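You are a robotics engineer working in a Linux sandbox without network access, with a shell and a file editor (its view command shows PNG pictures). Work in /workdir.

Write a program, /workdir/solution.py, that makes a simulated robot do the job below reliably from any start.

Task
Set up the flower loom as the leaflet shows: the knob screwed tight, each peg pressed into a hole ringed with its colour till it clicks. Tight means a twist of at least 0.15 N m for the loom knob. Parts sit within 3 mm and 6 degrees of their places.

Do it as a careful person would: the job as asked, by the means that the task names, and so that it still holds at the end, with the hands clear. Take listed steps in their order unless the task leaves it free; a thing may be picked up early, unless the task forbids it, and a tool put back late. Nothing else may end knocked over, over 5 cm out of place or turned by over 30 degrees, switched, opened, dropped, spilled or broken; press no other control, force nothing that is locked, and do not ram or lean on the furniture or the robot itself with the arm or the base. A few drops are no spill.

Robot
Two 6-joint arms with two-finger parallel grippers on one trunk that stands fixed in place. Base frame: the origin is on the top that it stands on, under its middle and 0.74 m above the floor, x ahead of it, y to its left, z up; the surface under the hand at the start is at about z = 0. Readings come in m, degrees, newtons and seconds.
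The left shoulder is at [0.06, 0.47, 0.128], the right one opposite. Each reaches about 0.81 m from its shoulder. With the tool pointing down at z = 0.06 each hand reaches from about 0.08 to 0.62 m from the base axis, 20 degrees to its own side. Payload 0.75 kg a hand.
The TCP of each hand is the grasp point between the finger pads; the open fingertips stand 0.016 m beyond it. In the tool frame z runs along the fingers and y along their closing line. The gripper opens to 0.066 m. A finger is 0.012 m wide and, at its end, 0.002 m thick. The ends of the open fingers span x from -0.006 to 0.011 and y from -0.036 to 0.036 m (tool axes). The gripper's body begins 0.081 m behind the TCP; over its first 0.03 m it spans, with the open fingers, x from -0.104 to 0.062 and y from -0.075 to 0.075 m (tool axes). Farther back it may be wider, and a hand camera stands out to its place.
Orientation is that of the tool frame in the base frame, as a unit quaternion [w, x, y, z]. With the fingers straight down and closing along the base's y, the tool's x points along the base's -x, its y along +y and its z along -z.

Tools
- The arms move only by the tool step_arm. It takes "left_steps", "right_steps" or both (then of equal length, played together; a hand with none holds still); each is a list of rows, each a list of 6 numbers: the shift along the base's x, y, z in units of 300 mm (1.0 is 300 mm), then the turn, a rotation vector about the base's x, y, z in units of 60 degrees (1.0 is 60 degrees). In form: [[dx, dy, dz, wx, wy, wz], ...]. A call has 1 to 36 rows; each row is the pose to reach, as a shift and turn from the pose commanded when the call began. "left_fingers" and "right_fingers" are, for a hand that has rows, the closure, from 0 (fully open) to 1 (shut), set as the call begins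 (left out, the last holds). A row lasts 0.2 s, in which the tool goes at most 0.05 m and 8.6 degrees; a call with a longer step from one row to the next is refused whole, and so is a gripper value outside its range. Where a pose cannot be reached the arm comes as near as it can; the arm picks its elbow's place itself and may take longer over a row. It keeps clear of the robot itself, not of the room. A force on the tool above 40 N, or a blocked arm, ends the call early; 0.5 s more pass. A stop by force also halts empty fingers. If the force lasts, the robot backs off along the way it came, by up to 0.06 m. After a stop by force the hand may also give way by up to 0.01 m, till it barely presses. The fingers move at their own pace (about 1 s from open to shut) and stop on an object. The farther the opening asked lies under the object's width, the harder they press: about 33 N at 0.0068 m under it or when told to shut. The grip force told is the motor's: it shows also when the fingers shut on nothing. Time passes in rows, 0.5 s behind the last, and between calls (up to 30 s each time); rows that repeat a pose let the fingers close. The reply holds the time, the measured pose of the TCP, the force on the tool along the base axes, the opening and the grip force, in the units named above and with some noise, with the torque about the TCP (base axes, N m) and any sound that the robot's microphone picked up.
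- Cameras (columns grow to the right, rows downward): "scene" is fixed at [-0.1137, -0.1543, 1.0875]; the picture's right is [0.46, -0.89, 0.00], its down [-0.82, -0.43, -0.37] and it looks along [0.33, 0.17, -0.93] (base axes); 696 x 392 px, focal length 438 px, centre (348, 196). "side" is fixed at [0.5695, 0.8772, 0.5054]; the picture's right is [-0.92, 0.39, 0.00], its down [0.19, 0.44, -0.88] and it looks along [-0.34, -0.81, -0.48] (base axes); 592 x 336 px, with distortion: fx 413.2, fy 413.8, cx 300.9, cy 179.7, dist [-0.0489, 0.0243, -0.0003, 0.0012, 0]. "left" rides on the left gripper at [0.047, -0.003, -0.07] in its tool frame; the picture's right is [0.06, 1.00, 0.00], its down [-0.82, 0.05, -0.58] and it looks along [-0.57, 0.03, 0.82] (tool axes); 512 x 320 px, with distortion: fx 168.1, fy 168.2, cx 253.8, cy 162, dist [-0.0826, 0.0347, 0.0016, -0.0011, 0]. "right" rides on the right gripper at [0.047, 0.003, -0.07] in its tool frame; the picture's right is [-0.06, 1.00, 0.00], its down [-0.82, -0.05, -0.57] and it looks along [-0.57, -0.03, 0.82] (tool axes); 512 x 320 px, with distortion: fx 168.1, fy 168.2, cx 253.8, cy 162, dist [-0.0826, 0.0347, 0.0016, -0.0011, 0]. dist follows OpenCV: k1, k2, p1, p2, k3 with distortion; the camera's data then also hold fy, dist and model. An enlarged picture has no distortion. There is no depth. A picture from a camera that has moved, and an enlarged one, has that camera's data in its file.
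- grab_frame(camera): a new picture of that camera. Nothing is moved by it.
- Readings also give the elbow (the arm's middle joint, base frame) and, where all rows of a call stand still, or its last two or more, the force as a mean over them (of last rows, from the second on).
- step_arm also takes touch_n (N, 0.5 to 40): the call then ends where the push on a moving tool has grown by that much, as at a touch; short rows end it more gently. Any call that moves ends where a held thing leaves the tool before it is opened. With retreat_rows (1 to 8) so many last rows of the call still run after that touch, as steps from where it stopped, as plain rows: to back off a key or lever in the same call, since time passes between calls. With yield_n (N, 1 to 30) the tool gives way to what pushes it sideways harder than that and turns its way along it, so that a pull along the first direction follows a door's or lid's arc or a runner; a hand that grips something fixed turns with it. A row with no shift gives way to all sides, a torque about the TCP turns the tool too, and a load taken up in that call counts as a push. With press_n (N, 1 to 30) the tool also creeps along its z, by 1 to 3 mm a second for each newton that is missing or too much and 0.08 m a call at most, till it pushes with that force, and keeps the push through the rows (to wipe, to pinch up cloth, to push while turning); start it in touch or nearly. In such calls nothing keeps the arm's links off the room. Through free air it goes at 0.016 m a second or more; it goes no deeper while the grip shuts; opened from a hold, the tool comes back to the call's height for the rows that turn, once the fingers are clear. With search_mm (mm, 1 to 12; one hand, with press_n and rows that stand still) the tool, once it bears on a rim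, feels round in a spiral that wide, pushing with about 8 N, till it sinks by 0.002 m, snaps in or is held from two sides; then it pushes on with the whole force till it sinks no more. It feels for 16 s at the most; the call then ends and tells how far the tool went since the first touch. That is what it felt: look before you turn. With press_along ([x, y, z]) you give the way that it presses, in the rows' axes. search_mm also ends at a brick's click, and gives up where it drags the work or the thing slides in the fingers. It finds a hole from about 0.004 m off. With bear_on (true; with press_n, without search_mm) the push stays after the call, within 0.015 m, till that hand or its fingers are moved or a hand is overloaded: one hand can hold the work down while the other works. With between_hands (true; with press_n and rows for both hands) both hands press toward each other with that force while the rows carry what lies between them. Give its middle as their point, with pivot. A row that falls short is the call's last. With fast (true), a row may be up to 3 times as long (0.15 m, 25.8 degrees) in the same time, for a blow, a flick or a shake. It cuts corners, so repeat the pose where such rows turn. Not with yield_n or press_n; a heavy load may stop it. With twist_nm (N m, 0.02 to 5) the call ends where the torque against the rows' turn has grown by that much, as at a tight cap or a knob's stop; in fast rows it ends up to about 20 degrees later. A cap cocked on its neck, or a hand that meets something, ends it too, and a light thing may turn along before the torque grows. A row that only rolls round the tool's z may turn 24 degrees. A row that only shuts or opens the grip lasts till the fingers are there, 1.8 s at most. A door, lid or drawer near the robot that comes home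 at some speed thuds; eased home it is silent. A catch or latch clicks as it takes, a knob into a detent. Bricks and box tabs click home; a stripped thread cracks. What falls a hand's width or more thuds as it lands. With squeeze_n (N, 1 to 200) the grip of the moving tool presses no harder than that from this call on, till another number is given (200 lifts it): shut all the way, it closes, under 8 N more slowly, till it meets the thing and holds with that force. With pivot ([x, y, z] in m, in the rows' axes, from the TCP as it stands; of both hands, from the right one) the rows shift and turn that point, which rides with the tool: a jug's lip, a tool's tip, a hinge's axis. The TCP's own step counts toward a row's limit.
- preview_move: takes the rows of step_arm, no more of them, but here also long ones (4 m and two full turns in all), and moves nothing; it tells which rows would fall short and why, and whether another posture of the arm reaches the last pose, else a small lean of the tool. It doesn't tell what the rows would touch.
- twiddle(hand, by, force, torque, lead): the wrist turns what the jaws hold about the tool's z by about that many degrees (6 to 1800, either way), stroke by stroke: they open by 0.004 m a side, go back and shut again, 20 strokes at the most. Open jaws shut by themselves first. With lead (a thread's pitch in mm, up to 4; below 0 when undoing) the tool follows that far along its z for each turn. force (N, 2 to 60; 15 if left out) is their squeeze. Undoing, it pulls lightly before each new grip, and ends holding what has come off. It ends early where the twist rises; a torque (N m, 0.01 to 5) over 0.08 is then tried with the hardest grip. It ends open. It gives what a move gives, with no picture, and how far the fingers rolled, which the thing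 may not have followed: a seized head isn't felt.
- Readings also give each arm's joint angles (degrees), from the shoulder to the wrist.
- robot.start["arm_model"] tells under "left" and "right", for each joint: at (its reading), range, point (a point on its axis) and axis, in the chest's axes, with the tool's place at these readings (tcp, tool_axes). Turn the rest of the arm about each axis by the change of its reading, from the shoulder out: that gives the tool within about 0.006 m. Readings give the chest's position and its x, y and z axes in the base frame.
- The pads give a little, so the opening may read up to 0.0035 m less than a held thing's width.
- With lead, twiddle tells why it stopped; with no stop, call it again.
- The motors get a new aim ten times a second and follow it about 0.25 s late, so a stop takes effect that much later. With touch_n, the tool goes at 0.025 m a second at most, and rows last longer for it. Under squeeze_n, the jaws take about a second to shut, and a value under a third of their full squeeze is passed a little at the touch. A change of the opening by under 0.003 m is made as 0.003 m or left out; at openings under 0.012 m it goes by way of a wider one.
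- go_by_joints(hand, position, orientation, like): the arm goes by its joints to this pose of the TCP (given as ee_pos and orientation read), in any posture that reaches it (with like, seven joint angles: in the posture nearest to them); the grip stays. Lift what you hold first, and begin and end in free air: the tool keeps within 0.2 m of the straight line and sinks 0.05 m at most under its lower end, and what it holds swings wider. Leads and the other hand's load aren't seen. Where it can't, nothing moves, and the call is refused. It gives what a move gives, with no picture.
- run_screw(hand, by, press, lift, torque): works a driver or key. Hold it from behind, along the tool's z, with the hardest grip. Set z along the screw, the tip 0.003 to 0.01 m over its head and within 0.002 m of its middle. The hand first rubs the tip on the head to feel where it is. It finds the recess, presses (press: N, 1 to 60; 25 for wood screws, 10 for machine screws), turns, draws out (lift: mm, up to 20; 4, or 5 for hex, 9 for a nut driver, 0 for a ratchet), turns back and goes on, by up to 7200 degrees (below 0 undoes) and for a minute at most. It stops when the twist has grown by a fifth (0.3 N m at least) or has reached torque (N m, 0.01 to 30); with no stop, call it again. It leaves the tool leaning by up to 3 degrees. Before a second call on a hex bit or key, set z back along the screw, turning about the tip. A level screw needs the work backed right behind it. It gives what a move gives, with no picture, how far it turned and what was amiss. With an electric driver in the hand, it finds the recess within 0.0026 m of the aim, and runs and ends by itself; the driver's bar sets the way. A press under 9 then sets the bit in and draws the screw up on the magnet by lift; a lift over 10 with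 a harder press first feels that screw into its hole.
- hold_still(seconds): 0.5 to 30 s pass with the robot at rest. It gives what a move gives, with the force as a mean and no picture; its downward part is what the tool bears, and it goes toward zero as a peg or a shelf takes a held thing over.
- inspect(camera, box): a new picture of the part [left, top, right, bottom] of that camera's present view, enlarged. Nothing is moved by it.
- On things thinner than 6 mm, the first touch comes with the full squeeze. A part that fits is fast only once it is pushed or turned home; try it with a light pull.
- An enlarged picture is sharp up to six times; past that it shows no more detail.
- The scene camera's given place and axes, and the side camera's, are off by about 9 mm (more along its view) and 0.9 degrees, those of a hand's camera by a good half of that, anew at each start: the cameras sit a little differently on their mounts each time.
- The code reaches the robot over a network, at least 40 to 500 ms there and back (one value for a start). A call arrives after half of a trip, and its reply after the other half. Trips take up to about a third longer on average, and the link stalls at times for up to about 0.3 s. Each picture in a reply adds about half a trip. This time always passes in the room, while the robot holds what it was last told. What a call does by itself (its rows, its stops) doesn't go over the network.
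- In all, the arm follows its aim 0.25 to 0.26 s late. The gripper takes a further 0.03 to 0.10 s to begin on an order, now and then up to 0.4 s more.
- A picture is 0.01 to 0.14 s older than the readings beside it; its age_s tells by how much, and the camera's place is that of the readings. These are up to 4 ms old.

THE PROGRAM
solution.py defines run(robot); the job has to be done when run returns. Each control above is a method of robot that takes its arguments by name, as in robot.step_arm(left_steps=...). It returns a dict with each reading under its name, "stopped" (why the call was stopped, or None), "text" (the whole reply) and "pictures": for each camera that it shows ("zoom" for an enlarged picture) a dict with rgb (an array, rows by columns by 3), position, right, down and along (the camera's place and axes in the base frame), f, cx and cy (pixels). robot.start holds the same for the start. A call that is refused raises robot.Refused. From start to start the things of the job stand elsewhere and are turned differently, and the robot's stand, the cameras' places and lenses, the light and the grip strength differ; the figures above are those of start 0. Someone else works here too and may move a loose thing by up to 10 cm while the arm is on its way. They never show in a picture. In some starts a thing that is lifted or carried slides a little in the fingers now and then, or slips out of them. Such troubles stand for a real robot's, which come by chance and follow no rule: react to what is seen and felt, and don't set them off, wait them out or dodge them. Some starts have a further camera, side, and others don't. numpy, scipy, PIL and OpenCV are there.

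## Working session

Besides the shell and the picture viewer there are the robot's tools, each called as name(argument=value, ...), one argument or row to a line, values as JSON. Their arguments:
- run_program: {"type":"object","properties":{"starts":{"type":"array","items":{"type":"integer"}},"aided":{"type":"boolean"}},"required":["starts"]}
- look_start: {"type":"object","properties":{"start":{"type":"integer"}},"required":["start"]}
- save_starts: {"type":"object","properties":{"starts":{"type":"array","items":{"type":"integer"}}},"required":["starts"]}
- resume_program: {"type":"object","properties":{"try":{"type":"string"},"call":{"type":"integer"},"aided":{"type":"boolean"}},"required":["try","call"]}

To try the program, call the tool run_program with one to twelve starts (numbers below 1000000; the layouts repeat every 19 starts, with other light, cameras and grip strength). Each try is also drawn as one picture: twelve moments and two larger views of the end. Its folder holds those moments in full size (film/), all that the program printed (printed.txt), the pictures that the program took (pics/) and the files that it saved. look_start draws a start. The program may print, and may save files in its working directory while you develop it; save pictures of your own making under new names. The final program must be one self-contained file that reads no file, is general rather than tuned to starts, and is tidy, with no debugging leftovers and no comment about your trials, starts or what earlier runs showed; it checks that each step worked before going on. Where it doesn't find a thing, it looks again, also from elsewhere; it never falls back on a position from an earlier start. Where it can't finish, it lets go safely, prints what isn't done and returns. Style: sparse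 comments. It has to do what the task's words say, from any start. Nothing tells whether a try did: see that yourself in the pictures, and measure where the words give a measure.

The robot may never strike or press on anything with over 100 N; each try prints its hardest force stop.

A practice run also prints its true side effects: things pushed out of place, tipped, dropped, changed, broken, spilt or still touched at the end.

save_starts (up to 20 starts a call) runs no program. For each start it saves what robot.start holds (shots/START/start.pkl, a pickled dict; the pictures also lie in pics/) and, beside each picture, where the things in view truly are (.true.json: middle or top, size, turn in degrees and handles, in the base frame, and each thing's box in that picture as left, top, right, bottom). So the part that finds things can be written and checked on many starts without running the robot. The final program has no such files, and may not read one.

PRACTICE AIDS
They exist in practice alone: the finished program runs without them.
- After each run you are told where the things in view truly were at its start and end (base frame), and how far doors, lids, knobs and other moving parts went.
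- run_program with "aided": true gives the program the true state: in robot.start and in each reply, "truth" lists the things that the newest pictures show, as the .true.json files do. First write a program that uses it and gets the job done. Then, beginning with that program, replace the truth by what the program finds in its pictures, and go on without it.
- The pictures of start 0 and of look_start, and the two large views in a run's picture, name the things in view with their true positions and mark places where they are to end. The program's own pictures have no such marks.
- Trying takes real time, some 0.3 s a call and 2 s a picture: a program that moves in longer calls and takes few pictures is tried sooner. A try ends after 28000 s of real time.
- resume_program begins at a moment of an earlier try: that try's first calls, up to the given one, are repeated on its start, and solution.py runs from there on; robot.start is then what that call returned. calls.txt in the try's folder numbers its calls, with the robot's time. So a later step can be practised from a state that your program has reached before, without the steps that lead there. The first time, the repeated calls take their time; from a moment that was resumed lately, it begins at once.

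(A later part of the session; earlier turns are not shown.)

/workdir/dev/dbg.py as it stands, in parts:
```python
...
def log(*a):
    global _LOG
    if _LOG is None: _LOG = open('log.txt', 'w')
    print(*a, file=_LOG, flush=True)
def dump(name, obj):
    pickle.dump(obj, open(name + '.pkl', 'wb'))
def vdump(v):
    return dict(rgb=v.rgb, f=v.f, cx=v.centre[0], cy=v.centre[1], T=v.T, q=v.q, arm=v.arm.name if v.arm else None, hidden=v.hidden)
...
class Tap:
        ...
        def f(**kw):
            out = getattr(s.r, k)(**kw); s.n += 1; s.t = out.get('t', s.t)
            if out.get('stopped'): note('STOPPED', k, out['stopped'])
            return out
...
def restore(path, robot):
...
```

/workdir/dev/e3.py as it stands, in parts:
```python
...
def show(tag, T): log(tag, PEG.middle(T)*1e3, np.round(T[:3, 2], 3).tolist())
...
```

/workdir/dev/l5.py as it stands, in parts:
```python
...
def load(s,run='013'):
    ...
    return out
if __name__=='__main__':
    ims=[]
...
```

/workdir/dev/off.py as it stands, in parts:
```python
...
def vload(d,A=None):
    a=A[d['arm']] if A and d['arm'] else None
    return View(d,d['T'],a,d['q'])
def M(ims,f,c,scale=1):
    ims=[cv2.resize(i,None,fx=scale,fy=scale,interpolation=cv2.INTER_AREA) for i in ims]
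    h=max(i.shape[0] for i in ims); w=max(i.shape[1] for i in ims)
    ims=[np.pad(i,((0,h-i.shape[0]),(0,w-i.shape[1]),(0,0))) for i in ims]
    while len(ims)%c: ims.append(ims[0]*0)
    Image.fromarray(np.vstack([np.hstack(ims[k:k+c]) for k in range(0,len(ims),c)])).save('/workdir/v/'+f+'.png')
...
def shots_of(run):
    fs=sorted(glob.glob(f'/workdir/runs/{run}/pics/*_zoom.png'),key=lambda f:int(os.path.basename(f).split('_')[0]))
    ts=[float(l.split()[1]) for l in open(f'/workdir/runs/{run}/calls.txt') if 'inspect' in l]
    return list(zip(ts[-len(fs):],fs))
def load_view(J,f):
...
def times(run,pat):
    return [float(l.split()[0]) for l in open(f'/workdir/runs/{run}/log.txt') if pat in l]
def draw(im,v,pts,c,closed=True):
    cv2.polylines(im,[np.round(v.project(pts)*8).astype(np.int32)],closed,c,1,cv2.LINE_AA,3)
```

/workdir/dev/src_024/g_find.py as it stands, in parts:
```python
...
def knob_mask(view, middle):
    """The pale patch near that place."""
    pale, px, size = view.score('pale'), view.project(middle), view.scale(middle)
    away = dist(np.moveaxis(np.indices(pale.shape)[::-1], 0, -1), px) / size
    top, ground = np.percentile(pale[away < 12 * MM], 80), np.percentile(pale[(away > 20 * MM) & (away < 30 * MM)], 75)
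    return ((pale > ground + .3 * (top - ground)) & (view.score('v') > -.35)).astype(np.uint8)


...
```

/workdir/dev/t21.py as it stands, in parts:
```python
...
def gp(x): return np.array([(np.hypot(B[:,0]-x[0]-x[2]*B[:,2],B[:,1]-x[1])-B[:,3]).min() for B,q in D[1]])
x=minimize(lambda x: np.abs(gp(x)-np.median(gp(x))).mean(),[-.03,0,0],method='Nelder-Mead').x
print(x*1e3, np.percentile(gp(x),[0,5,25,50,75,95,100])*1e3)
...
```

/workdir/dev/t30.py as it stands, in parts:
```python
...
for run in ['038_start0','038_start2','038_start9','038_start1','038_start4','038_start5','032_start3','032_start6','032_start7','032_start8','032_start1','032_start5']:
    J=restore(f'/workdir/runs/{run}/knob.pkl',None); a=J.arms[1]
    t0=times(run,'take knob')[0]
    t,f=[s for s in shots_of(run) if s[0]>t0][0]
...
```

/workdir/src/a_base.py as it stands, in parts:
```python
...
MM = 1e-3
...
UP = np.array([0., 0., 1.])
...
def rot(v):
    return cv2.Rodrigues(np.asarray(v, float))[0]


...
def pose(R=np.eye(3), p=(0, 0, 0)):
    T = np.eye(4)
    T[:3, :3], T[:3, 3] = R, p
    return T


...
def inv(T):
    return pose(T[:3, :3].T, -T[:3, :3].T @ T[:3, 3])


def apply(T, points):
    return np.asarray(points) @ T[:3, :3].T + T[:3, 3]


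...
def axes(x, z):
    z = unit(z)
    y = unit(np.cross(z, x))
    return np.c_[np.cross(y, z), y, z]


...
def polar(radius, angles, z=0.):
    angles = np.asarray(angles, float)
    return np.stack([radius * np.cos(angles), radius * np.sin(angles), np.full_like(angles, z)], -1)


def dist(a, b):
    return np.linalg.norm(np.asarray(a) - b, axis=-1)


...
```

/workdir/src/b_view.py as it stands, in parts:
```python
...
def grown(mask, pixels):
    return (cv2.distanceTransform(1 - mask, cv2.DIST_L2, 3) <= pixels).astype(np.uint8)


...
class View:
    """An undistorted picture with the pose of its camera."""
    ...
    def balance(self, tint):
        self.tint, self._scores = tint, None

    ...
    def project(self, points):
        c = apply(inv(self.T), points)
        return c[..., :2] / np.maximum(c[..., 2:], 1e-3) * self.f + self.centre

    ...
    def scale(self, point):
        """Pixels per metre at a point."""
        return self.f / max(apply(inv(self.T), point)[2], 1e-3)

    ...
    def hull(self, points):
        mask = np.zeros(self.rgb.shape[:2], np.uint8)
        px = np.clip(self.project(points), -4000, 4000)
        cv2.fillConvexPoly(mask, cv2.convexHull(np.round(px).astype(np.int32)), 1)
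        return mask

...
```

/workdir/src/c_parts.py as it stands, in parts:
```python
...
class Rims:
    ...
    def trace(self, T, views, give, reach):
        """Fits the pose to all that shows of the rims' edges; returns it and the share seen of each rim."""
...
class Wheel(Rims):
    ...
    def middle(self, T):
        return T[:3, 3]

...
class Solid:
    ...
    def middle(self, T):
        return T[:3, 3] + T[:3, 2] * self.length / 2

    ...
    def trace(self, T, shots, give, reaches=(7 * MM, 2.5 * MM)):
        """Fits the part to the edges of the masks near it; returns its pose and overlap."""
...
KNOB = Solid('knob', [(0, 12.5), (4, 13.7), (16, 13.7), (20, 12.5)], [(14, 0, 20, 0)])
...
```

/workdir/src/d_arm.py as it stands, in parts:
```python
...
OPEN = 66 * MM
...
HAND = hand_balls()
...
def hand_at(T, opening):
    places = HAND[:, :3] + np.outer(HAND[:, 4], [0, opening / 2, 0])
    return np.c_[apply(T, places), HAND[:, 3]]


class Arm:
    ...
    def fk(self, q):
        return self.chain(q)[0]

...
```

```bash
cd /workdir/dev && cat > t31.py <<'E'
from off import *
RUNS=['038_start0','038_start2','038_start9','038_start1','038_start4','038_start5','032_start3','032_start6','032_start7','032_start8','032_start1','032_start5','024_start0','024_start2','024_start3','024_start4']
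data={}
for run in RUNS:
    J=restore(f'/workdir/runs/{run}/disc.pkl',None)
    t0=times(run,'knob 3')[0] if times(run,'knob 3') else times(run,'knob 2')[0]
    S=shots_of(run); i=max(k for k,s in enumerate(S) if s[0]<=t0+.5)
    vs=[load_view(J,f) for t,f in S[i-2:i+2]]
    for v in vs:
        a=v.arm; T=a.fk(v.q+a.offset); w=OPEN if v is not vs[-1] else .042
        fingers=hand_at(T,w)[:,:3]
        for side in (1,-1): v.hidden|=v.hull(fingers[(HAND[:,4]==side)&(HAND[:,2]>-45*MM)])
    data[run]=(J.knob.T,[dict(vdump(v),tint=v.tint) for v in vs])
pickle.dump(data,open('knobs.pkl','wb'))
E
python3 t31.py && cat > t32.py <<'E'
from off import *
data=pickle.load(open('knobs.pkl','rb')); ims=[]
for run,(T0,ds) in data.items():
    vs=[vload(d) for d in ds]
    for v,d in zip(vs,ds): v.hidden=d['hidden']; v.balance(d['tint'])
    T,ov=KNOB.trace(T0,[(v,knob_mask(v,KNOB.middle(T0))) for v in vs[:3]],(.02,.02,.01,.5,.5),(12*MM,5*MM,2*MM))
    print(run,KNOB.middle(T)*1e3,T[:3,2]*100,round(ov,2))
    for v in vs:
        im=v.rgb.copy(); x,y=v.project(KNOB.middle(T)).astype(int)
        for p in v.project(apply(T,polar(12.5*MM,np.arange(12)*np.pi/6))).astype(int): cv2.circle(im,tuple(p),1,(255,0,0),-1)
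        im=np.ascontiguousarray(np.pad(im,((200,200),(200,200),(0,0)))[y+110:y+290,x+110:x+290]); cv2.putText(im,run,(5,12),0,.4,(255,255,0)); ims.append(im)
M(ims,'a',8)
E
python3 t32.py
```

```text
038_start0 [ 455.49 -322.48   14.6 ] [  1.14   4.4  -99.9 ] 0.86
038_start2 [ 335.63 -341.27   15.12] [ -3.36  -1.49 -99.93] 0.8
038_start9 [ 311.83 -389.54   15.4 ] [ 27.73   7.81 -95.76] 0.79
038_start1 [ 233.27 -404.78   12.11] [ -1.14  33.36 -94.27] 0.87
038_start4 [ 306.37 -452.45   14.46] [  1.14  40.59 -91.39] 0.89
038_start5 [ 414.98 -402.4    14.3 ] [  3.65  41.36 -90.97] 0.88
032_start3 [ 302.18 -228.31   13.04] [ -0.28 -34.78 -93.76] 0.72
032_start6 [ 461.56 -341.84   14.47] [  2.68   2.93 -99.92] 0.83
032_start7 [ 327.1  -424.13   12.48] [ -0.06  26.33 -96.47] 0.89
032_start8 [ 356.99 -481.7    15.37] [  3.06   5.1  -99.82] 0.83
032_start1 [ 233.5  -405.21   12.02] [ -2.6   34.55 -93.8 ] 0.87
032_start5 [ 414.71 -402.26   14.23] [  2.25  41.77 -90.83] 0.89
024_start0 [ 455.65 -322.6    14.49] [ -1.15   2.49 -99.96] 0.85
024_start2 [ 334.34 -339.98   15.06] [ -1.27  -1.47 -99.98] 0.81
024_start3 [ 302.5  -228.24   13.08] [ -1.1  -34.43 -93.88] 0.72
024_start4 [ 306.48 -453.36   14.72] [  0.28  39.74 -91.77] 0.89
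```

View /workdir/v/a.png

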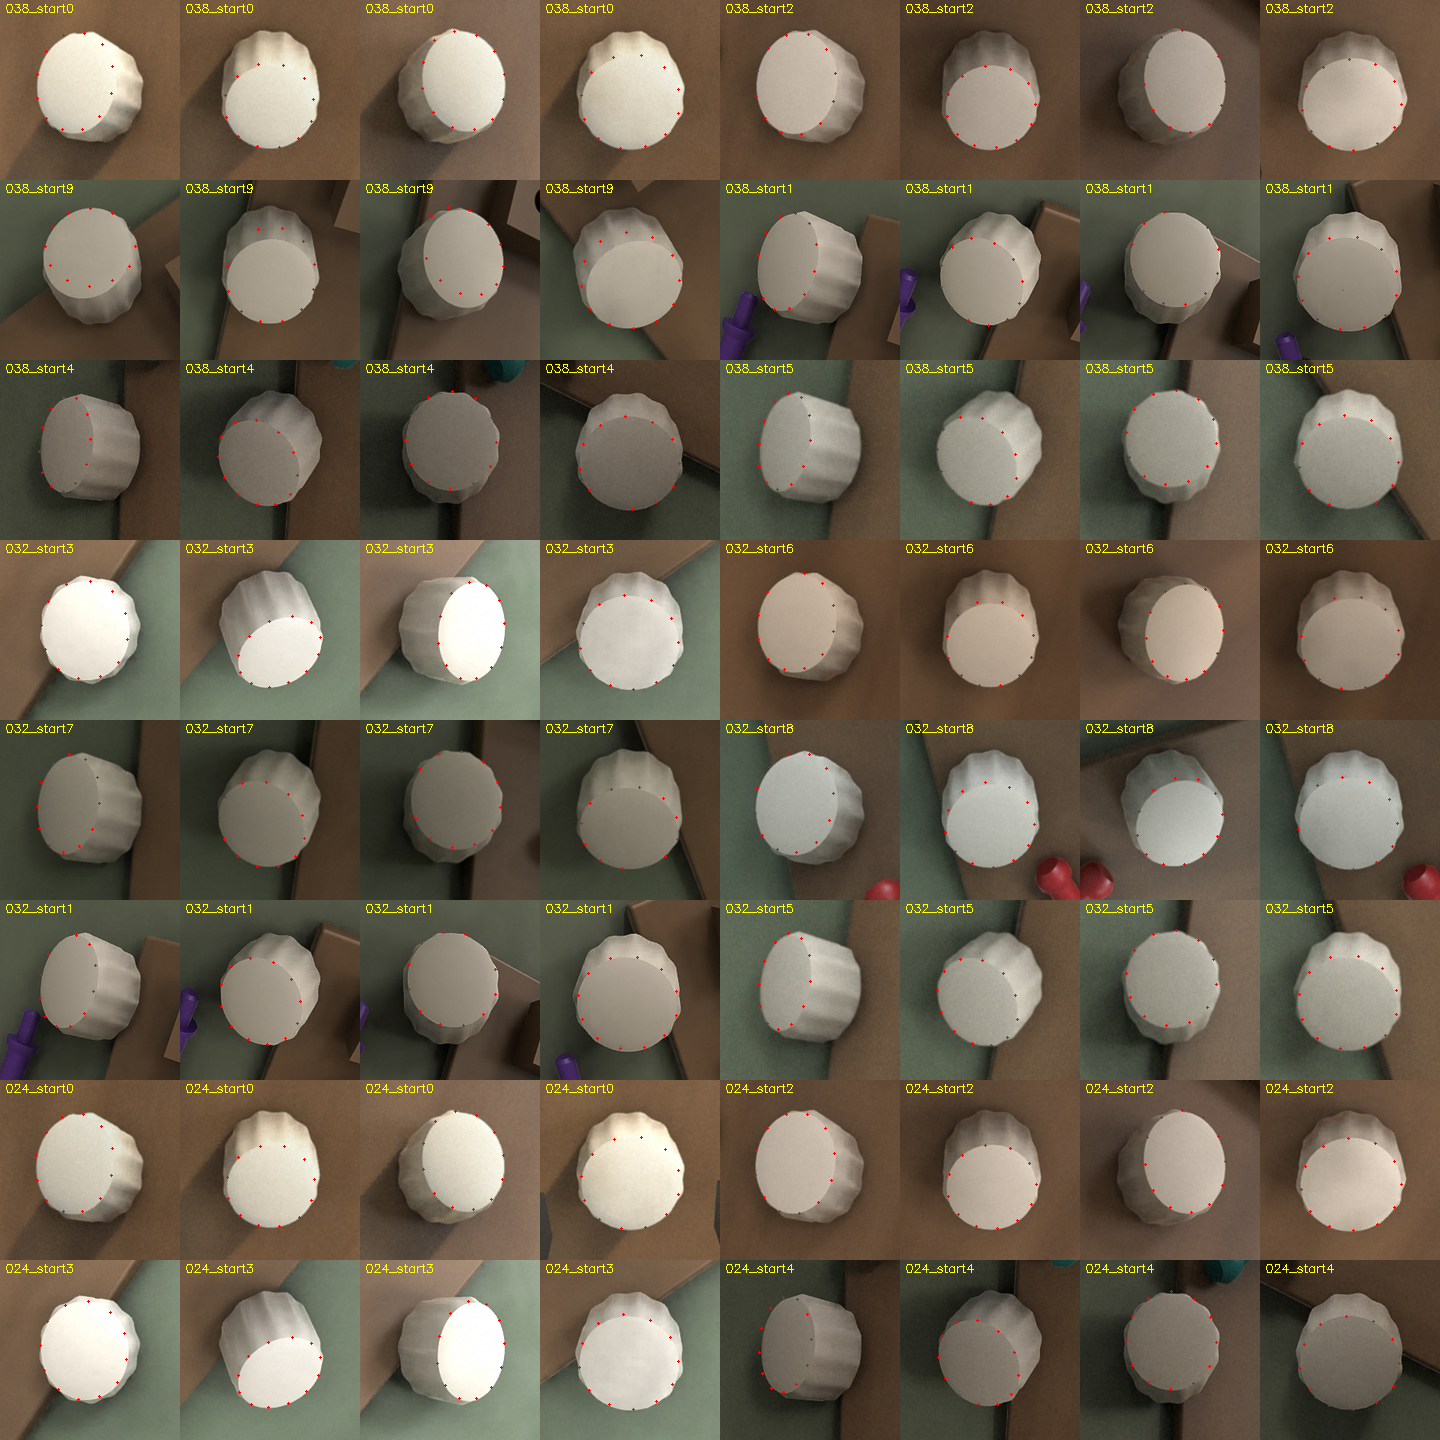

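```bash
cd /workdir/dev && cat > t33.py <<'E'
from off import *
from scipy.optimize import minimize
import time
def knob_edges(T, view):
    """Pixels just inside and outside the knob's two rims, where these show."""
    around = polar(1, np.arange(40) * np.pi / 20)
    eye = apply(inv(T), view.T[:3, 3])
    rims = []
    for s, r, out in ((0, 12.5 * MM, -1), (KNOB.length, 12.9 * MM, 1)):
        shown = (around @ eye > r) | (out * (eye[2] - s) > 0)
        rims.append((around * r + UP * s)[shown])
    return rims
def fit_knob(T, views, give, blurs=(1 * MM, .35 * MM)):
    around = polar(1, np.arange(40) * np.pi / 20)
    points = np.vstack([around * 12.5 * MM, around * 12.9 * MM + UP * KNOB.length])
    tangents = np.tile(np.cross(UP, around), (2, 1)) * MM
    weights = np.repeat([1, .5], 40)
    middle, give = KNOB.middle(T), np.array(give)
    def posed(x):
        R = T[:3, :3] @ rot([x[3], x[4], 0])
        return pose(R, middle + T[:3, :3] @ x[:3] - R[:, 2] * KNOB.length / 2)
    def sharpness(x):
        P, total = posed(x * scales), 0
        for view, gx, gy in slopes:
            eye = apply(inv(P), view.T[:3, 3])
            shown = (np.tile(around, (2, 1)) @ eye > 13 * MM) | np.repeat([eye[2] < 0, eye[2] > KNOB.length], 40)
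            px = view.project(apply(P, points))
            along = view.project(apply(P, points + tangents)) - px
            along /= dist(along, 0)[:, None] + 1e-9
            at = px[None].astype(np.float32)
            across = cv2.remap(gx, at, None, cv2.INTER_CUBIC)[0] * along[:, 1:] - cv2.remap(gy, at, None, cv2.INTER_CUBIC)[0] * along[:, :1]
            total += (shown * weights) @ np.log1p(dist(across, 0) / .06) / (shown @ weights)
        return total / len(slopes)
    scales = np.repeat([MM, .08], [3, 2])
    x = np.zeros(5)
    for blur in blurs:
        slopes = []
        for view in views:
            sigma = blur * view.scale(middle)
            smooth = np.log(cv2.GaussianBlur(view.rgb.astype(np.float32), (0, 0), sigma) + 8)
            slopes.append((view, *(cv2.Sobel(smooth, cv2.CV_32F, *d) * np.float32(sigma / 3.2) * (1 - view.hidden[..., None]) for d in ((1, 0), (0, 1)))))
        x = minimize(lambda x: .02 * dist(x * scales / give, 0) ** 2 - sharpness(x), x, method='Nelder-Mead',
                     options=dict(initial_simplex=x + np.vstack([np.zeros(5), np.eye(5)]) * blur / MM * 1.5, xatol=.05, fatol=1e-3)).x
    return posed(x * scales), sharpness(x)
if __name__=='__main__':
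  data=pickle.load(open('knobs.pkl','rb')); ims=[]
  for run,(T0,ds) in data.items():
    vs=[vload(d) for d in ds]
    for v,d in zip(vs,ds): v.hidden=d['hidden']; v.balance(d['tint'])
    T,ov=KNOB.trace(T0,[(v,knob_mask(v,KNOB.middle(T0))) for v in vs[:3]],(.02,.02,.01,.5,.5),(12*MM,5*MM,2*MM))
    t=time.time()
    F=[fit_knob(P,vs[:3],(.01,.01,.01,.7,.7)) for P in (T,KNOB.at(KNOB.middle(T),-UP))]
    print(run,KNOB.middle(T)*1e3,T[:3,2]*100,round(ov,2),*[f'| {KNOB.middle(P)*1e3} {P[:2,2]*100} {s:.2f}' for P,s in F],round(time.time()-t,1))
    T=max(F,key=lambda f:f[1])[0]
    for v in vs:
        im=v.rgb.copy(); x,y=v.project(KNOB.middle(T)).astype(int)
        for p in v.project(apply(T,np.vstack([polar(12.5*MM,np.arange(12)*np.pi/6),polar(12.9*MM,np.arange(12)*np.pi/6,.02)]))).astype(int): cv2.circle(im,tuple(p),1,(255,0,0),-1)
        im=np.ascontiguousarray(np.pad(im,((200,200),(200,200),(0,0)))[y+110:y+290,x+110:x+290]); cv2.putText(im,run,(5,12),0,.4,(255,255,0)); ims.append(im)
  M(ims,'a',8)
E
python3 t33.py
```

```text
038_start0 [ 455.49 -322.48   14.6 ] [  1.14   4.4  -99.9 ] 0.86 | [ 455.54 -322.57   14.68] [-1.13  1.85] 2.24 | [ 455.55 -322.57   14.68] [-1.04  1.97] 2.24 0.3
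038_start2 [ 335.63 -341.27   15.12] [ -3.36  -1.49 -99.93] 0.8 | [ 335.9  -341.25   15.3 ] [0.61 0.18] 2.33 | [ 335.81 -341.3    15.29] [-0.45 -0.25] 2.34 0.3
038_start9 [ 311.83 -389.54   15.4 ] [ 27.73   7.81 -95.76] 0.79 | [ 310.96 -389.76   14.86] [-0.41  0.39] 2.47 | [ 311.   -389.79   14.87] [-0.13  0.09] 2.47 0.3
038_start1 [ 233.27 -404.78   12.11] [ -1.14  33.36 -94.27] 0.87 | [ 233.44 -404.86   11.98] [-0.01 32.62] 2.25 | [ 233.4  -404.92   11.94] [-0.29 31.86] 2.25 0.3
038_start4 [ 306.37 -452.45   14.46] [  1.14  40.59 -91.39] 0.89 | [ 306.56 -452.6    14.15] [ 2.39 37.79] 2.14 | [ 306.55 -452.57   14.16] [ 2.27 37.8 ] 2.14 0.3
038_start5 [ 414.98 -402.4    14.3 ] [  3.65  41.36 -90.97] 0.88 | [ 415.03 -402.39   14.29] [ 2.2  44.33] 1.98 | [ 415.13 -402.64   14.04] [ 2.29 42.25] 1.99 0.3
032_start3 [ 302.18 -228.31   13.04] [ -0.28 -34.78 -93.76] 0.72 | [ 302.21 -228.06   12.91] [ -0.39 -32.78] 2.27 | [ 302.19 -228.05   12.86] [ -0.6  -32.84] 2.28 0.3
032_start6 [ 461.56 -341.84   14.47] [  2.68   2.93 -99.92] 0.83 | [ 461.54 -341.96   14.53] [-0.42  0.95] 2.36 | [ 461.53 -341.97   14.51] [-0.44  1.05] 2.36 0.3
032_start7 [ 327.1  -424.13   12.48] [ -0.06  26.33 -96.47] 0.89 | [ 327.17 -424.15   12.52] [-0.5  28.87] 2.13 | [ 327.17 -424.14   12.48] [-0.54 28.91] 2.13 0.3
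032_start8 [ 356.99 -481.7    15.37] [  3.06   5.1  -99.82] 0.83 | [ 357.   -481.77   15.41] [0.55 0.32] 2.27 | [ 357.02 -481.77   15.4 ] [0.49 0.16] 2.27 0.2
032_start1 [ 233.5  -405.21   12.02] [ -2.6   34.55 -93.8 ] 0.87 | [ 233.72 -405.35   11.75] [-0.36 32.11] 2.22 | [ 233.74 -405.36   11.73] [ 0.18 32.19] 2.22 0.3
032_start5 [ 414.71 -402.26   14.23] [  2.25  41.77 -90.83] 0.89 | [ 414.82 -402.48   14.01] [ 1.75 42.1 ] 2.00 | [ 414.81 -402.51   14.01] [ 1.85 41.92] 2.00 0.3
024_start0 [ 455.65 -322.6    14.49] [ -1.15   2.49 -99.96] 0.85 | [ 455.76 -322.7    14.59] [-1.57  1.28] 2.28 | [ 455.76 -322.69   14.6 ] [-1.65  1.68] 2.28 0.3
024_start2 [ 334.34 -339.98   15.06] [ -1.27  -1.47 -99.98] 0.81 | [ 334.5  -340.03   15.09] [-0.02 -0.12] 2.34 | [ 334.49 -340.02   15.09] [-0.01  0.02] 2.34 0.3
024_start3 [ 302.5  -228.24   13.08] [ -1.1  -34.43 -93.88] 0.72 | [ 302.62 -227.96   12.91] [  0.29 -32.53] 2.26 | [ 302.55 -227.98   12.88] [ -0.44 -32.9 ] 2.26 0.3
024_start4 [ 306.48 -453.36   14.72] [  0.28  39.74 -91.77] 0.89 | [ 306.76 -453.14   14.5 ] [ 2.39 38.81] 2.08 | [ 306.73 -453.25   14.42] [ 1.95 37.75] 2.08 0.3
```

```bash
cd /workdir/dev && cat > t34.py <<'E'
from t33 import *
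ims=[]; rng=np.random.default_rng(0)
for run in ['038_start0','038_start2','038_start9','038_start1','038_start4','038_start5','032_start3','032_start6','032_start7','032_start8','032_start1','032_start5']:
    J=restore(f'/workdir/runs/{run}/knob.pkl',None); a=J.arms[1]
    t0=times(run,'take knob')[0]
    t,f=[s for s in shots_of(run) if s[0]>t0][0]
    d=json.load(open(f[:-4]+'.json')); d['rgb']=np.array(Image.open(f).convert('RGB'))
    d['rgb']=cv2.resize(d['rgb'],None,fx=3,fy=3,interpolation=cv2.INTER_CUBIC); d['f']*=3; d['cx']=d['cx']*3+1; d['cy']=d['cy']*3+1
    v=View(d,a.mount); im=d['rgb'].copy()
    fingers=hand_at(np.eye(4),.027)[:,:3]
    for side in (1,-1): v.hidden|=v.hull(fingers[(HAND[:,4]==side)&(HAND[:,2]>-45*MM)])
    v.hidden=grown(v.hidden,2.5*MM*v.scale(np.zeros(3)))
    g=a.grip.copy(); g[1,3]-=KNOB.middle(g)[1]; out=[]
    for k in range(4):
        G=g if k==0 else KNOB.at(KNOB.middle(g)+rng.normal(size=3)*[2*MM,0,.7*MM],rot([0,rng.normal()*.1,0])@g[:3,2])
        G=pose(axes([1,0,0],G[:3,2]),G[:3,3])
        T,s=fit_knob(G,[v],(4*MM,.2*MM,1*MM,.01,.2)); out.append(f'{apply(T,UP*.02)[[0,2]]*1e3} {T[0,2]*100:.0f} {s:.2f}')
        if k==0: T0=T
    print(run,apply(g,UP*.02)[[0,2]]*1e3,round(g[0,2]*100),'->',' | '.join(out))
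    for r,z,c in((12.5,0,(255,0,0)),(12.9,20,(0,255,0))): draw(im,v,apply(T0,polar(r*MM,np.arange(36)*np.pi/18,z*MM)),c)
    x,y=v.project(KNOB.middle(a.grip)).astype(int); im=np.ascontiguousarray(np.pad(im,((300,300),(300,300),(0,0)))[y+100:y+500,x+110:x+490])
    cv2.putText(im,run,(5,15),0,.5,(255,255,0)); ims.append(im)
M(ims,'a',4,.7)
E
python3 t34.py
```

```text
038_start0 [-0.69 23.41] 0 -> [-0.83 24.28] 2 1.43 | [-0.92 24.34] 1 1.44 | [-1.23 24.63] 1 1.43 | [-0.74 23.94] 1 1.43
038_start2 [ 0.39 20.67] 0 -> [-0.22 21.02] -3 1.19 | [-1.37 19.65] 18 0.67 | [ 1.2  21.95] 26 1.13 | [ 1.07 21.04] 16 1.05
038_start9 [ 0.83 18.77] 0 -> [ 1.37 17.93] 21 1.11 | [ 1.31 17.78] 20 1.11 | [ 1.29 17.84] 20 1.11 | [ 1.   18.16] 19 1.11
038_start1 [-0.35 22.9 ] 0 -> [-1.22 23.02] -2 1.36 | [ 0.53 23.27] 32 1.24 | [-1.39 23.35] -1 1.36 | [-1.47 23.5 ] -1 1.36
038_start4 [ 0.27 18.15] 0 -> [-0.26 18.92] 17 1.09 | [ 5.29 19.01] -26 0.74 | [-0.07 18.71] 17 1.08 | [-0.7 17.9] -3 1.10
038_start5 [-0.33 23.9 ] 0 -> [-0.12 24.35] 3 1.29 | [-0.46 24.93] 3 1.28 | [ 0.51 25.37] 22 1.22 | [-0.19 24.5 ] 3 1.29
032_start3 [ 0.05 19.75] 0 -> [-0.84 20.06] -1 1.15 | [ 0.39 21.03] -26 0.68 | [ 1.58 20.08] 36 1.26 | [-0.52 19.84] 0 1.14
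032_start6 [ 0.04 24.14] 0 -> [-0.24 24.85] 2 1.14 | [ 0.97 25.13] 32 1.05 | [ 1.53 24.64] 34 1.03 | [ 1.91 25.05] 38 1.06
032_start7 [ 1.9  23.51] 21 -> [ 0.95 25.3 ] 20 1.36 | [ 0.99 23.21] 16 1.08 | [ 0.77 25.54] 20 1.42 | [ 0.74 25.59] 20 1.42
032_start8 [ 1.19 19.97] 0 -> [ 0.83 20.28] 2 1.09 | [-1.21 19.85] 27 0.74 | [ 0.71 20.77] 2 1.10 | [ 0.62 20.93] 2 1.11
032_start1 [ 1.33 24.31] 0 -> [-0.03 24.64] -4 1.29 | [ 0.02 24.53] -4 1.29 | [ 0.29 24.24] -3 1.28 | [ 0.12 24.49] -3 1.29
032_start5 [-0.34 22.99] 0 -> [-0.13 23.13] 2 1.21 | [-0.17 23.35] 3 1.22 | [ 0.89 22.23] 5 1.20 | [-0.19 23.24] 2 1.21
```

View /workdir/v/a.png

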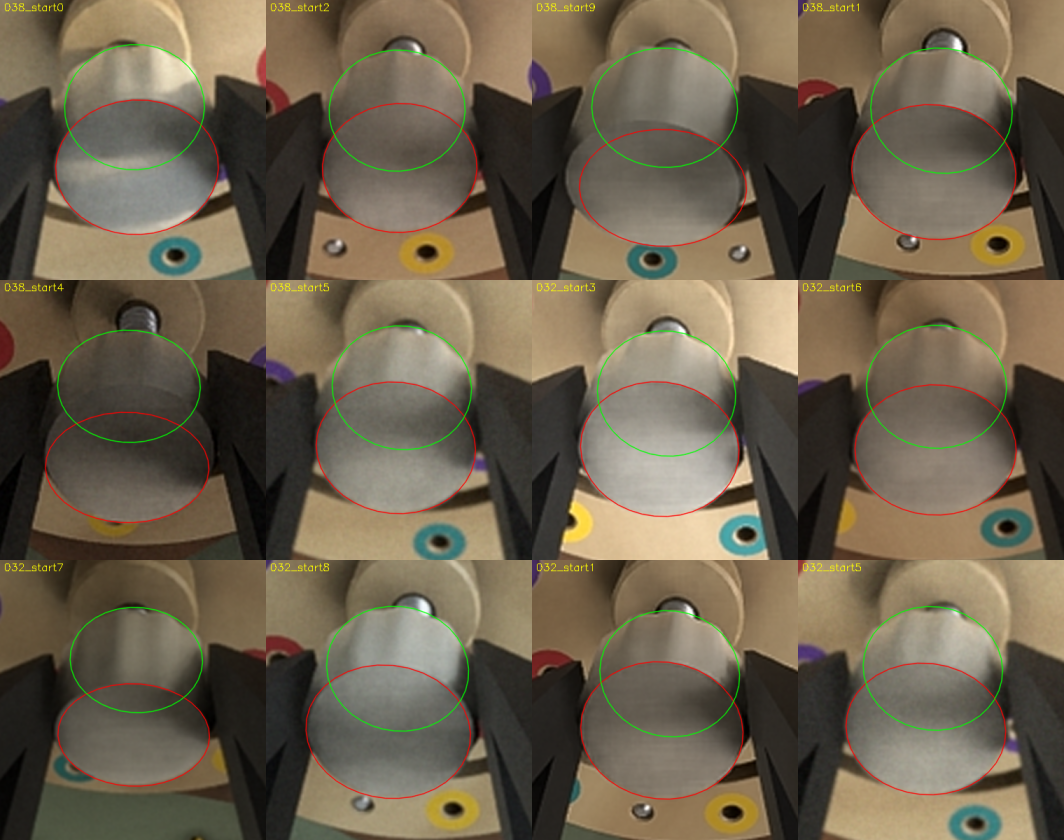

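```bash
cd /workdir && ls && wc -l src/* && cat build.sh res.sh sm.sh lg.sh && cat src/a_base.py src/b_view.py
```

```text
build.sh
dev
lg.sh
mont.py
pic.py
pics
res.sh
runs
shots
sm.sh
solution.py
src
start0
v
   140 src/a_base.py
   128 src/b_view.py
   228 src/c_parts.py
   287 src/d_arm.py
    92 src/e_room.py
    45 src/f_calib.py
   210 src/g_find.py
   242 src/h_job.py
   283 src/i_steps.py
   352 src/j_pegs.py
   121 src/k_run.py
  2128 total
#!/bin/bash
# build.sh [dev files...]
cd /workdir; cat src/*.py > solution.py
for f in "$@"; do cat dev/$f.py >> solution.py; done
python3 -c "import ast;ast.parse(open('solution.py').read())"; wc -l solution.py
#!/bin/bash
# res.sh RUN/STATE [last step] [stop at failure] [extra dev files]
cd /workdir; echo "run = resumed('$1', '${2:-none}', ${3:-False})" > dev/res.py; ./build.sh dbg ${@:4} res
t=$(grep -h "saved $(basename $1) " runs/$(dirname $1)/log.txt | tail -1 | awk '{print $1}')
awk -v t=$t '$2<=t+0.06{n=$1} END{print "call", n, "t", t}' runs/$(dirname $1)/calls.txt
#!/bin/bash
# sm.sh RUNPREFIX : short summary of each try
for d in /workdir/runs/$1*; do r=$(basename $d); l=$d/log.txt
echo "== $r: pegs clicked in grip $(grep -c 'seated.*True True' $l), unclicked $(grep -c 'seated.*True False' $l), misses $(grep -c 'seated.*False False' $l), lay-downs $(grep -c 'saved .*[0-9]_[0-9]* call' $l); $(grep END $l)"
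grep -h "FAILED\|STOPPED\|wrench.*\(2[2-9]\|3[0-9]\)\.\|Error" $l | sed 's/np.float64//g; s/  */ /g' | cut -c1-170; tail -1 $d/printed.txt | cut -c1-200
done
#!/bin/bash
sed 's/np.float64//g; s/  */ /g; s/\[ /[/g; s/ \]/]/g' /workdir/runs/$1/log.txt | grep -v "${2:- trace}" | cut -c1-${3:-220}
"""Assembles the flower loom: ring, disc and knob, then the pegs colour by colour."""
import copy
import itertools
from collections import Counter, namedtuple
from contextlib import suppress

import cv2
import numpy as np
from scipy import ndimage
from scipy.optimize import least_squares
from scipy.spatial.distance import cdist

MM = 1e-3
DEG = np.pi / 180
UP = np.array([0., 0., 1.])
DOWN = np.diag([-1., 1., -1.])


class Failed(Exception):
    pass


class Lost(Failed):
    """A thing has to be sought all over the table."""


class Stopped(Failed):
    """The robot ended a move early."""


# ---------------------------------------------------------------- geometry

def unit(v):
    return np.asarray(v, float) / np.linalg.norm(v)


def rot(v):
    return cv2.Rodrigues(np.asarray(v, float))[0]


def rotvec(R):
    return cv2.Rodrigues(np.ascontiguousarray(R[:3, :3], float))[0].ravel()


def pose(R=np.eye(3), p=(0, 0, 0)):
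    T = np.eye(4)
    T[:3, :3], T[:3, 3] = R, p
    return T


def flat(x, y, z, yaw):
    return pose(rot(UP * yaw), (x, y, z))


def inv(T):
    return pose(T[:3, :3].T, -T[:3, :3].T @ T[:3, 3])


def apply(T, points):
    return np.asarray(points) @ T[:3, :3].T + T[:3, 3]


def shifted(T, d):
    return pose(T[:3, :3], T[:3, 3] + d)


def backed(T, d):
    return shifted(T, -T[:3, 2] * d)


def nudged(T, x):
    return pose(rot(x[3:6]) @ T[:3, :3], T[:3, 3] + x[:3])


def difference(A, B):
    return np.r_[A[:3, 3] - B[:3, 3], rotvec(A[:3, :3] @ B[:3, :3].T)]


def axes(x, z):
    z = unit(z)
    y = unit(np.cross(z, x))
    return np.c_[np.cross(y, z), y, z]


def yaw_of(T):
    return np.arctan2(T[1, 0], T[0, 0])


def tilt_of(T):
    return np.arccos(np.clip(T[2, 2], -1, 1))


def levelled(T):
    return flat(*T[:3, 3], yaw_of(T))


def wrap(angle, period=2 * np.pi):
    return (angle + period / 2) % period - period / 2


def polar(radius, angles, z=0.):
    angles = np.asarray(angles, float)
    return np.stack([radius * np.cos(angles), radius * np.sin(angles), np.full_like(angles, z)], -1)


def dist(a, b):
    return np.linalg.norm(np.asarray(a) - b, axis=-1)


def quaternion_matrix(q):
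    w, x, y, z = unit(q)
    return np.array([[1 - 2 * (y * y + z * z), 2 * (x * y - w * z), 2 * (x * z + w * y)],
                     [2 * (x * y + w * z), 1 - 2 * (x * x + z * z), 2 * (y * z - w * x)],
                     [2 * (x * z - w * y), 2 * (y * z + w * x), 1 - 2 * (x * x + y * y)]])


def quaternion(R):
    v = rotvec(R)
    angle = np.linalg.norm(v)
    return np.r_[np.cos(angle / 2), v * np.sinc(angle / (2 * np.pi)) / 2]


def solve(misses, x, scales, rounds=25):
    """Damped least squares; `scales` are sizes of comparable weight for the unknowns."""
    r, damping = misses(x), 1e-3
    for _ in range(rounds):
        J = np.array([(misses(x + d * .02) - r) / .02 for d in np.diag(scales)]).T
        H = J.T @ J
        for _ in range(6):
            step = -np.linalg.solve(H + damping * np.diag(np.diag(H) + 1e-6), J.T @ r)
            trial = misses(x + step * scales)
            if trial @ trial < r @ r:
                break
            damping *= 8
        else:
            break
        x, r, damping = x + step * scales, trial, damping / 4
        if np.abs(step).max() < .02:
            break
    return x, r @ r

# ---------------------------------------------------------------- pictures

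# Each colour by u and v, the logarithms of red and of blue over green.
HUES = dict(purple=lambda u, v: np.minimum(v / .25, (u + .1) / .1), red=lambda u, v: np.minimum((u + .6 * v) / .5, (u - v) / .3),
            teal=lambda u, v: -u / .4, yellow=lambda u, v: (-v - .7 * np.maximum(u, 0)) / .55, wood=lambda u, v: u / .1)


def camera_pose(picture):
    return pose(axes(picture['right'], picture['along']), picture['position'])


def grown(mask, pixels):
    return (cv2.distanceTransform(1 - mask, cv2.DIST_L2, 3) <= pixels).astype(np.uint8)


def blobs(mask, least):
    """The pixels of each patch of a mask with at least that area."""
    count, labels, stats, _ = cv2.connectedComponentsWithStats(mask.astype(np.uint8))
    return [np.argwhere(labels == k)[:, ::-1] for k in range(1, count) if stats[k, 4] >= least]


class View:
    """An undistorted picture with the pose of its camera."""

    def __init__(self, picture, T, arm=None, q=None):
        self.rgb, self.f, self.T, self.arm, self.q = picture['rgb'], picture['f'], T, arm, q
        self.centre = np.array([picture['cx'], picture['cy']])
        self.size = np.array(self.rgb.shape[1::-1])
        self.hidden = np.zeros(self.rgb.shape[:2], np.uint8)
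        self.balance((0, 0))

    def balance(self, tint):
        self.tint, self._scores = tint, None

    def without(self, mask):
        view = copy.copy(self)
        view.hidden = self.hidden | mask
        return view

    def project(self, points):
        c = apply(inv(self.T), points)
        return c[..., :2] / np.maximum(c[..., 2:], 1e-3) * self.f + self.centre

    def shows(self, points, margin=0):
        px = self.project(points)
        return ((px >= margin) & (px <= self.size - 1 - margin)).all(-1)

    def clear(self, point, margin=8):
        return self.shows(point, margin) and not self.sample(self.hidden, self.project([point]))[0]

    def steepness(self, point):
        return unit(self.T[:3, 3] - point)[2]

    def rays(self, px):
        n = (np.asarray(px, float) - self.centre) / self.f
        d = np.concatenate([n, np.ones_like(n[..., :1])], -1) @ self.T[:3, :3].T
        return d / np.linalg.norm(d, axis=-1, keepdims=True)

    def on_plane(self, px, z):
        d = self.rays(px)
        return self.T[:3, 3] + d * (z - self.T[2, 3]) / np.minimum(d[..., 2:], -1e-3)

    def scale(self, point):
        """Pixels per metre at a point."""
        return self.f / max(apply(inv(self.T), point)[2], 1e-3)

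    def score(self, colour):
        """Above 1 where a pixel has that colour, whatever its brightness."""
        if self._scores is None:
            smooth = cv2.GaussianBlur(self.rgb.astype(np.float32), (0, 0), .7)
            log = np.log(smooth + 4)
            self._scores = dict(u=log[..., 0] - log[..., 1] - float(self.tint[0]), v=log[..., 2] - log[..., 1] - float(self.tint[1]),
                                light=smooth.max(-1), pale=smooth.min(-1))
        if colour in self._scores:
            return self._scores[colour]
        score = HUES[colour](self._scores['u'], self._scores['v'])
        return score if colour == 'wood' else score * np.clip(self._scores['light'] / 30, 0, 1)

    def sample(self, image, px):
        return ndimage.map_coordinates(image, [px[..., 1], px[..., 0]], order=1, mode='nearest')

    def mask(self, colour):
        return (self.score(colour) > 1).astype(np.uint8)

    def edge(self, mask, within, count):
        """Points on the edge of a mask, where the picture is half way between the colours on both sides."""
        contours, _ = cv2.findContours(mask & grown(within, 3), cv2.RETR_EXTERNAL, cv2.CHAIN_APPROX_NONE)
        px = np.vstack([c[:, 0] for c in contours] + [np.zeros((0, 2))])
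        px = px[((px > 3) & (px < self.size - 4)).all(1) & (self.sample(within & ~self.hidden, px) > .5)]
        px = px[np.linspace(0, len(px) - 1, min(count, len(px))).astype(int)]
        soft = cv2.GaussianBlur(mask.astype(np.float32), (0, 0), 2)
        inward = np.stack([self.sample(cv2.Sobel(soft, cv2.CV_32F, *d), px) for d in ((1, 0), (0, 1))], -1)
        inward /= dist(inward, 0)[:, None] + 1e-9
        steps = np.linspace(-3, 3, 13)[:, None]
        for _ in range(2):
            across = px[:, None] - inward[:, None] * steps
            colours = np.stack([self.sample(self.rgb[..., k].astype(np.float32), across) for k in range(3)], -1)
            colours -= colours[:, -2:].mean(1, keepdims=True)
            contrast = colours[:, :2].mean(1)
            share = np.einsum('nkc,nc->nk', colours, contrast) / (dist(contrast, 0)[:, None] ** 2 + 1)
            px = px - inward * (np.clip(share, -.2, 1.2).mean(1, keepdims=True) - .5) * 6.5
        return px[dist(contrast, 0) > 14]

    def outline(self, mask, within, count=120):
        return self.T[:3, 3], self.rays(self.edge(mask, within, count))

    def hull(self, points):
        mask = np.zeros(self.rgb.shape[:2], np.uint8)
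        px = np.clip(self.project(points), -4000, 4000)
        cv2.fillConvexPoly(mask, cv2.convexHull(np.round(px).astype(np.int32)), 1)
        return mask

    def rims(self, colour):
        """Middles and diameters, in pixels, of the whole coloured rims round holes."""
        contours, tree = cv2.findContours(self.mask(colour), cv2.RETR_CCOMP, cv2.CHAIN_APPROX_NONE)
        found = []
        for i, contour in enumerate(contours):
            px = contour[:, 0]
            if tree[0, i, 3] >= 0 or tree[0, i, 2] < 0 or len(px) < 16:
                continue
            if px.min() < 1 or (px > self.size - 2).any():
                continue
            middle, (minor, major), _ = cv2.fitEllipse(contour)
            if minor > .35 * major and abs(cv2.contourArea(contour) / (np.pi * minor * major / 4) - 1) < .035:
                found.append((*middle, major))
        return np.array(found).reshape(-1, 3)
```

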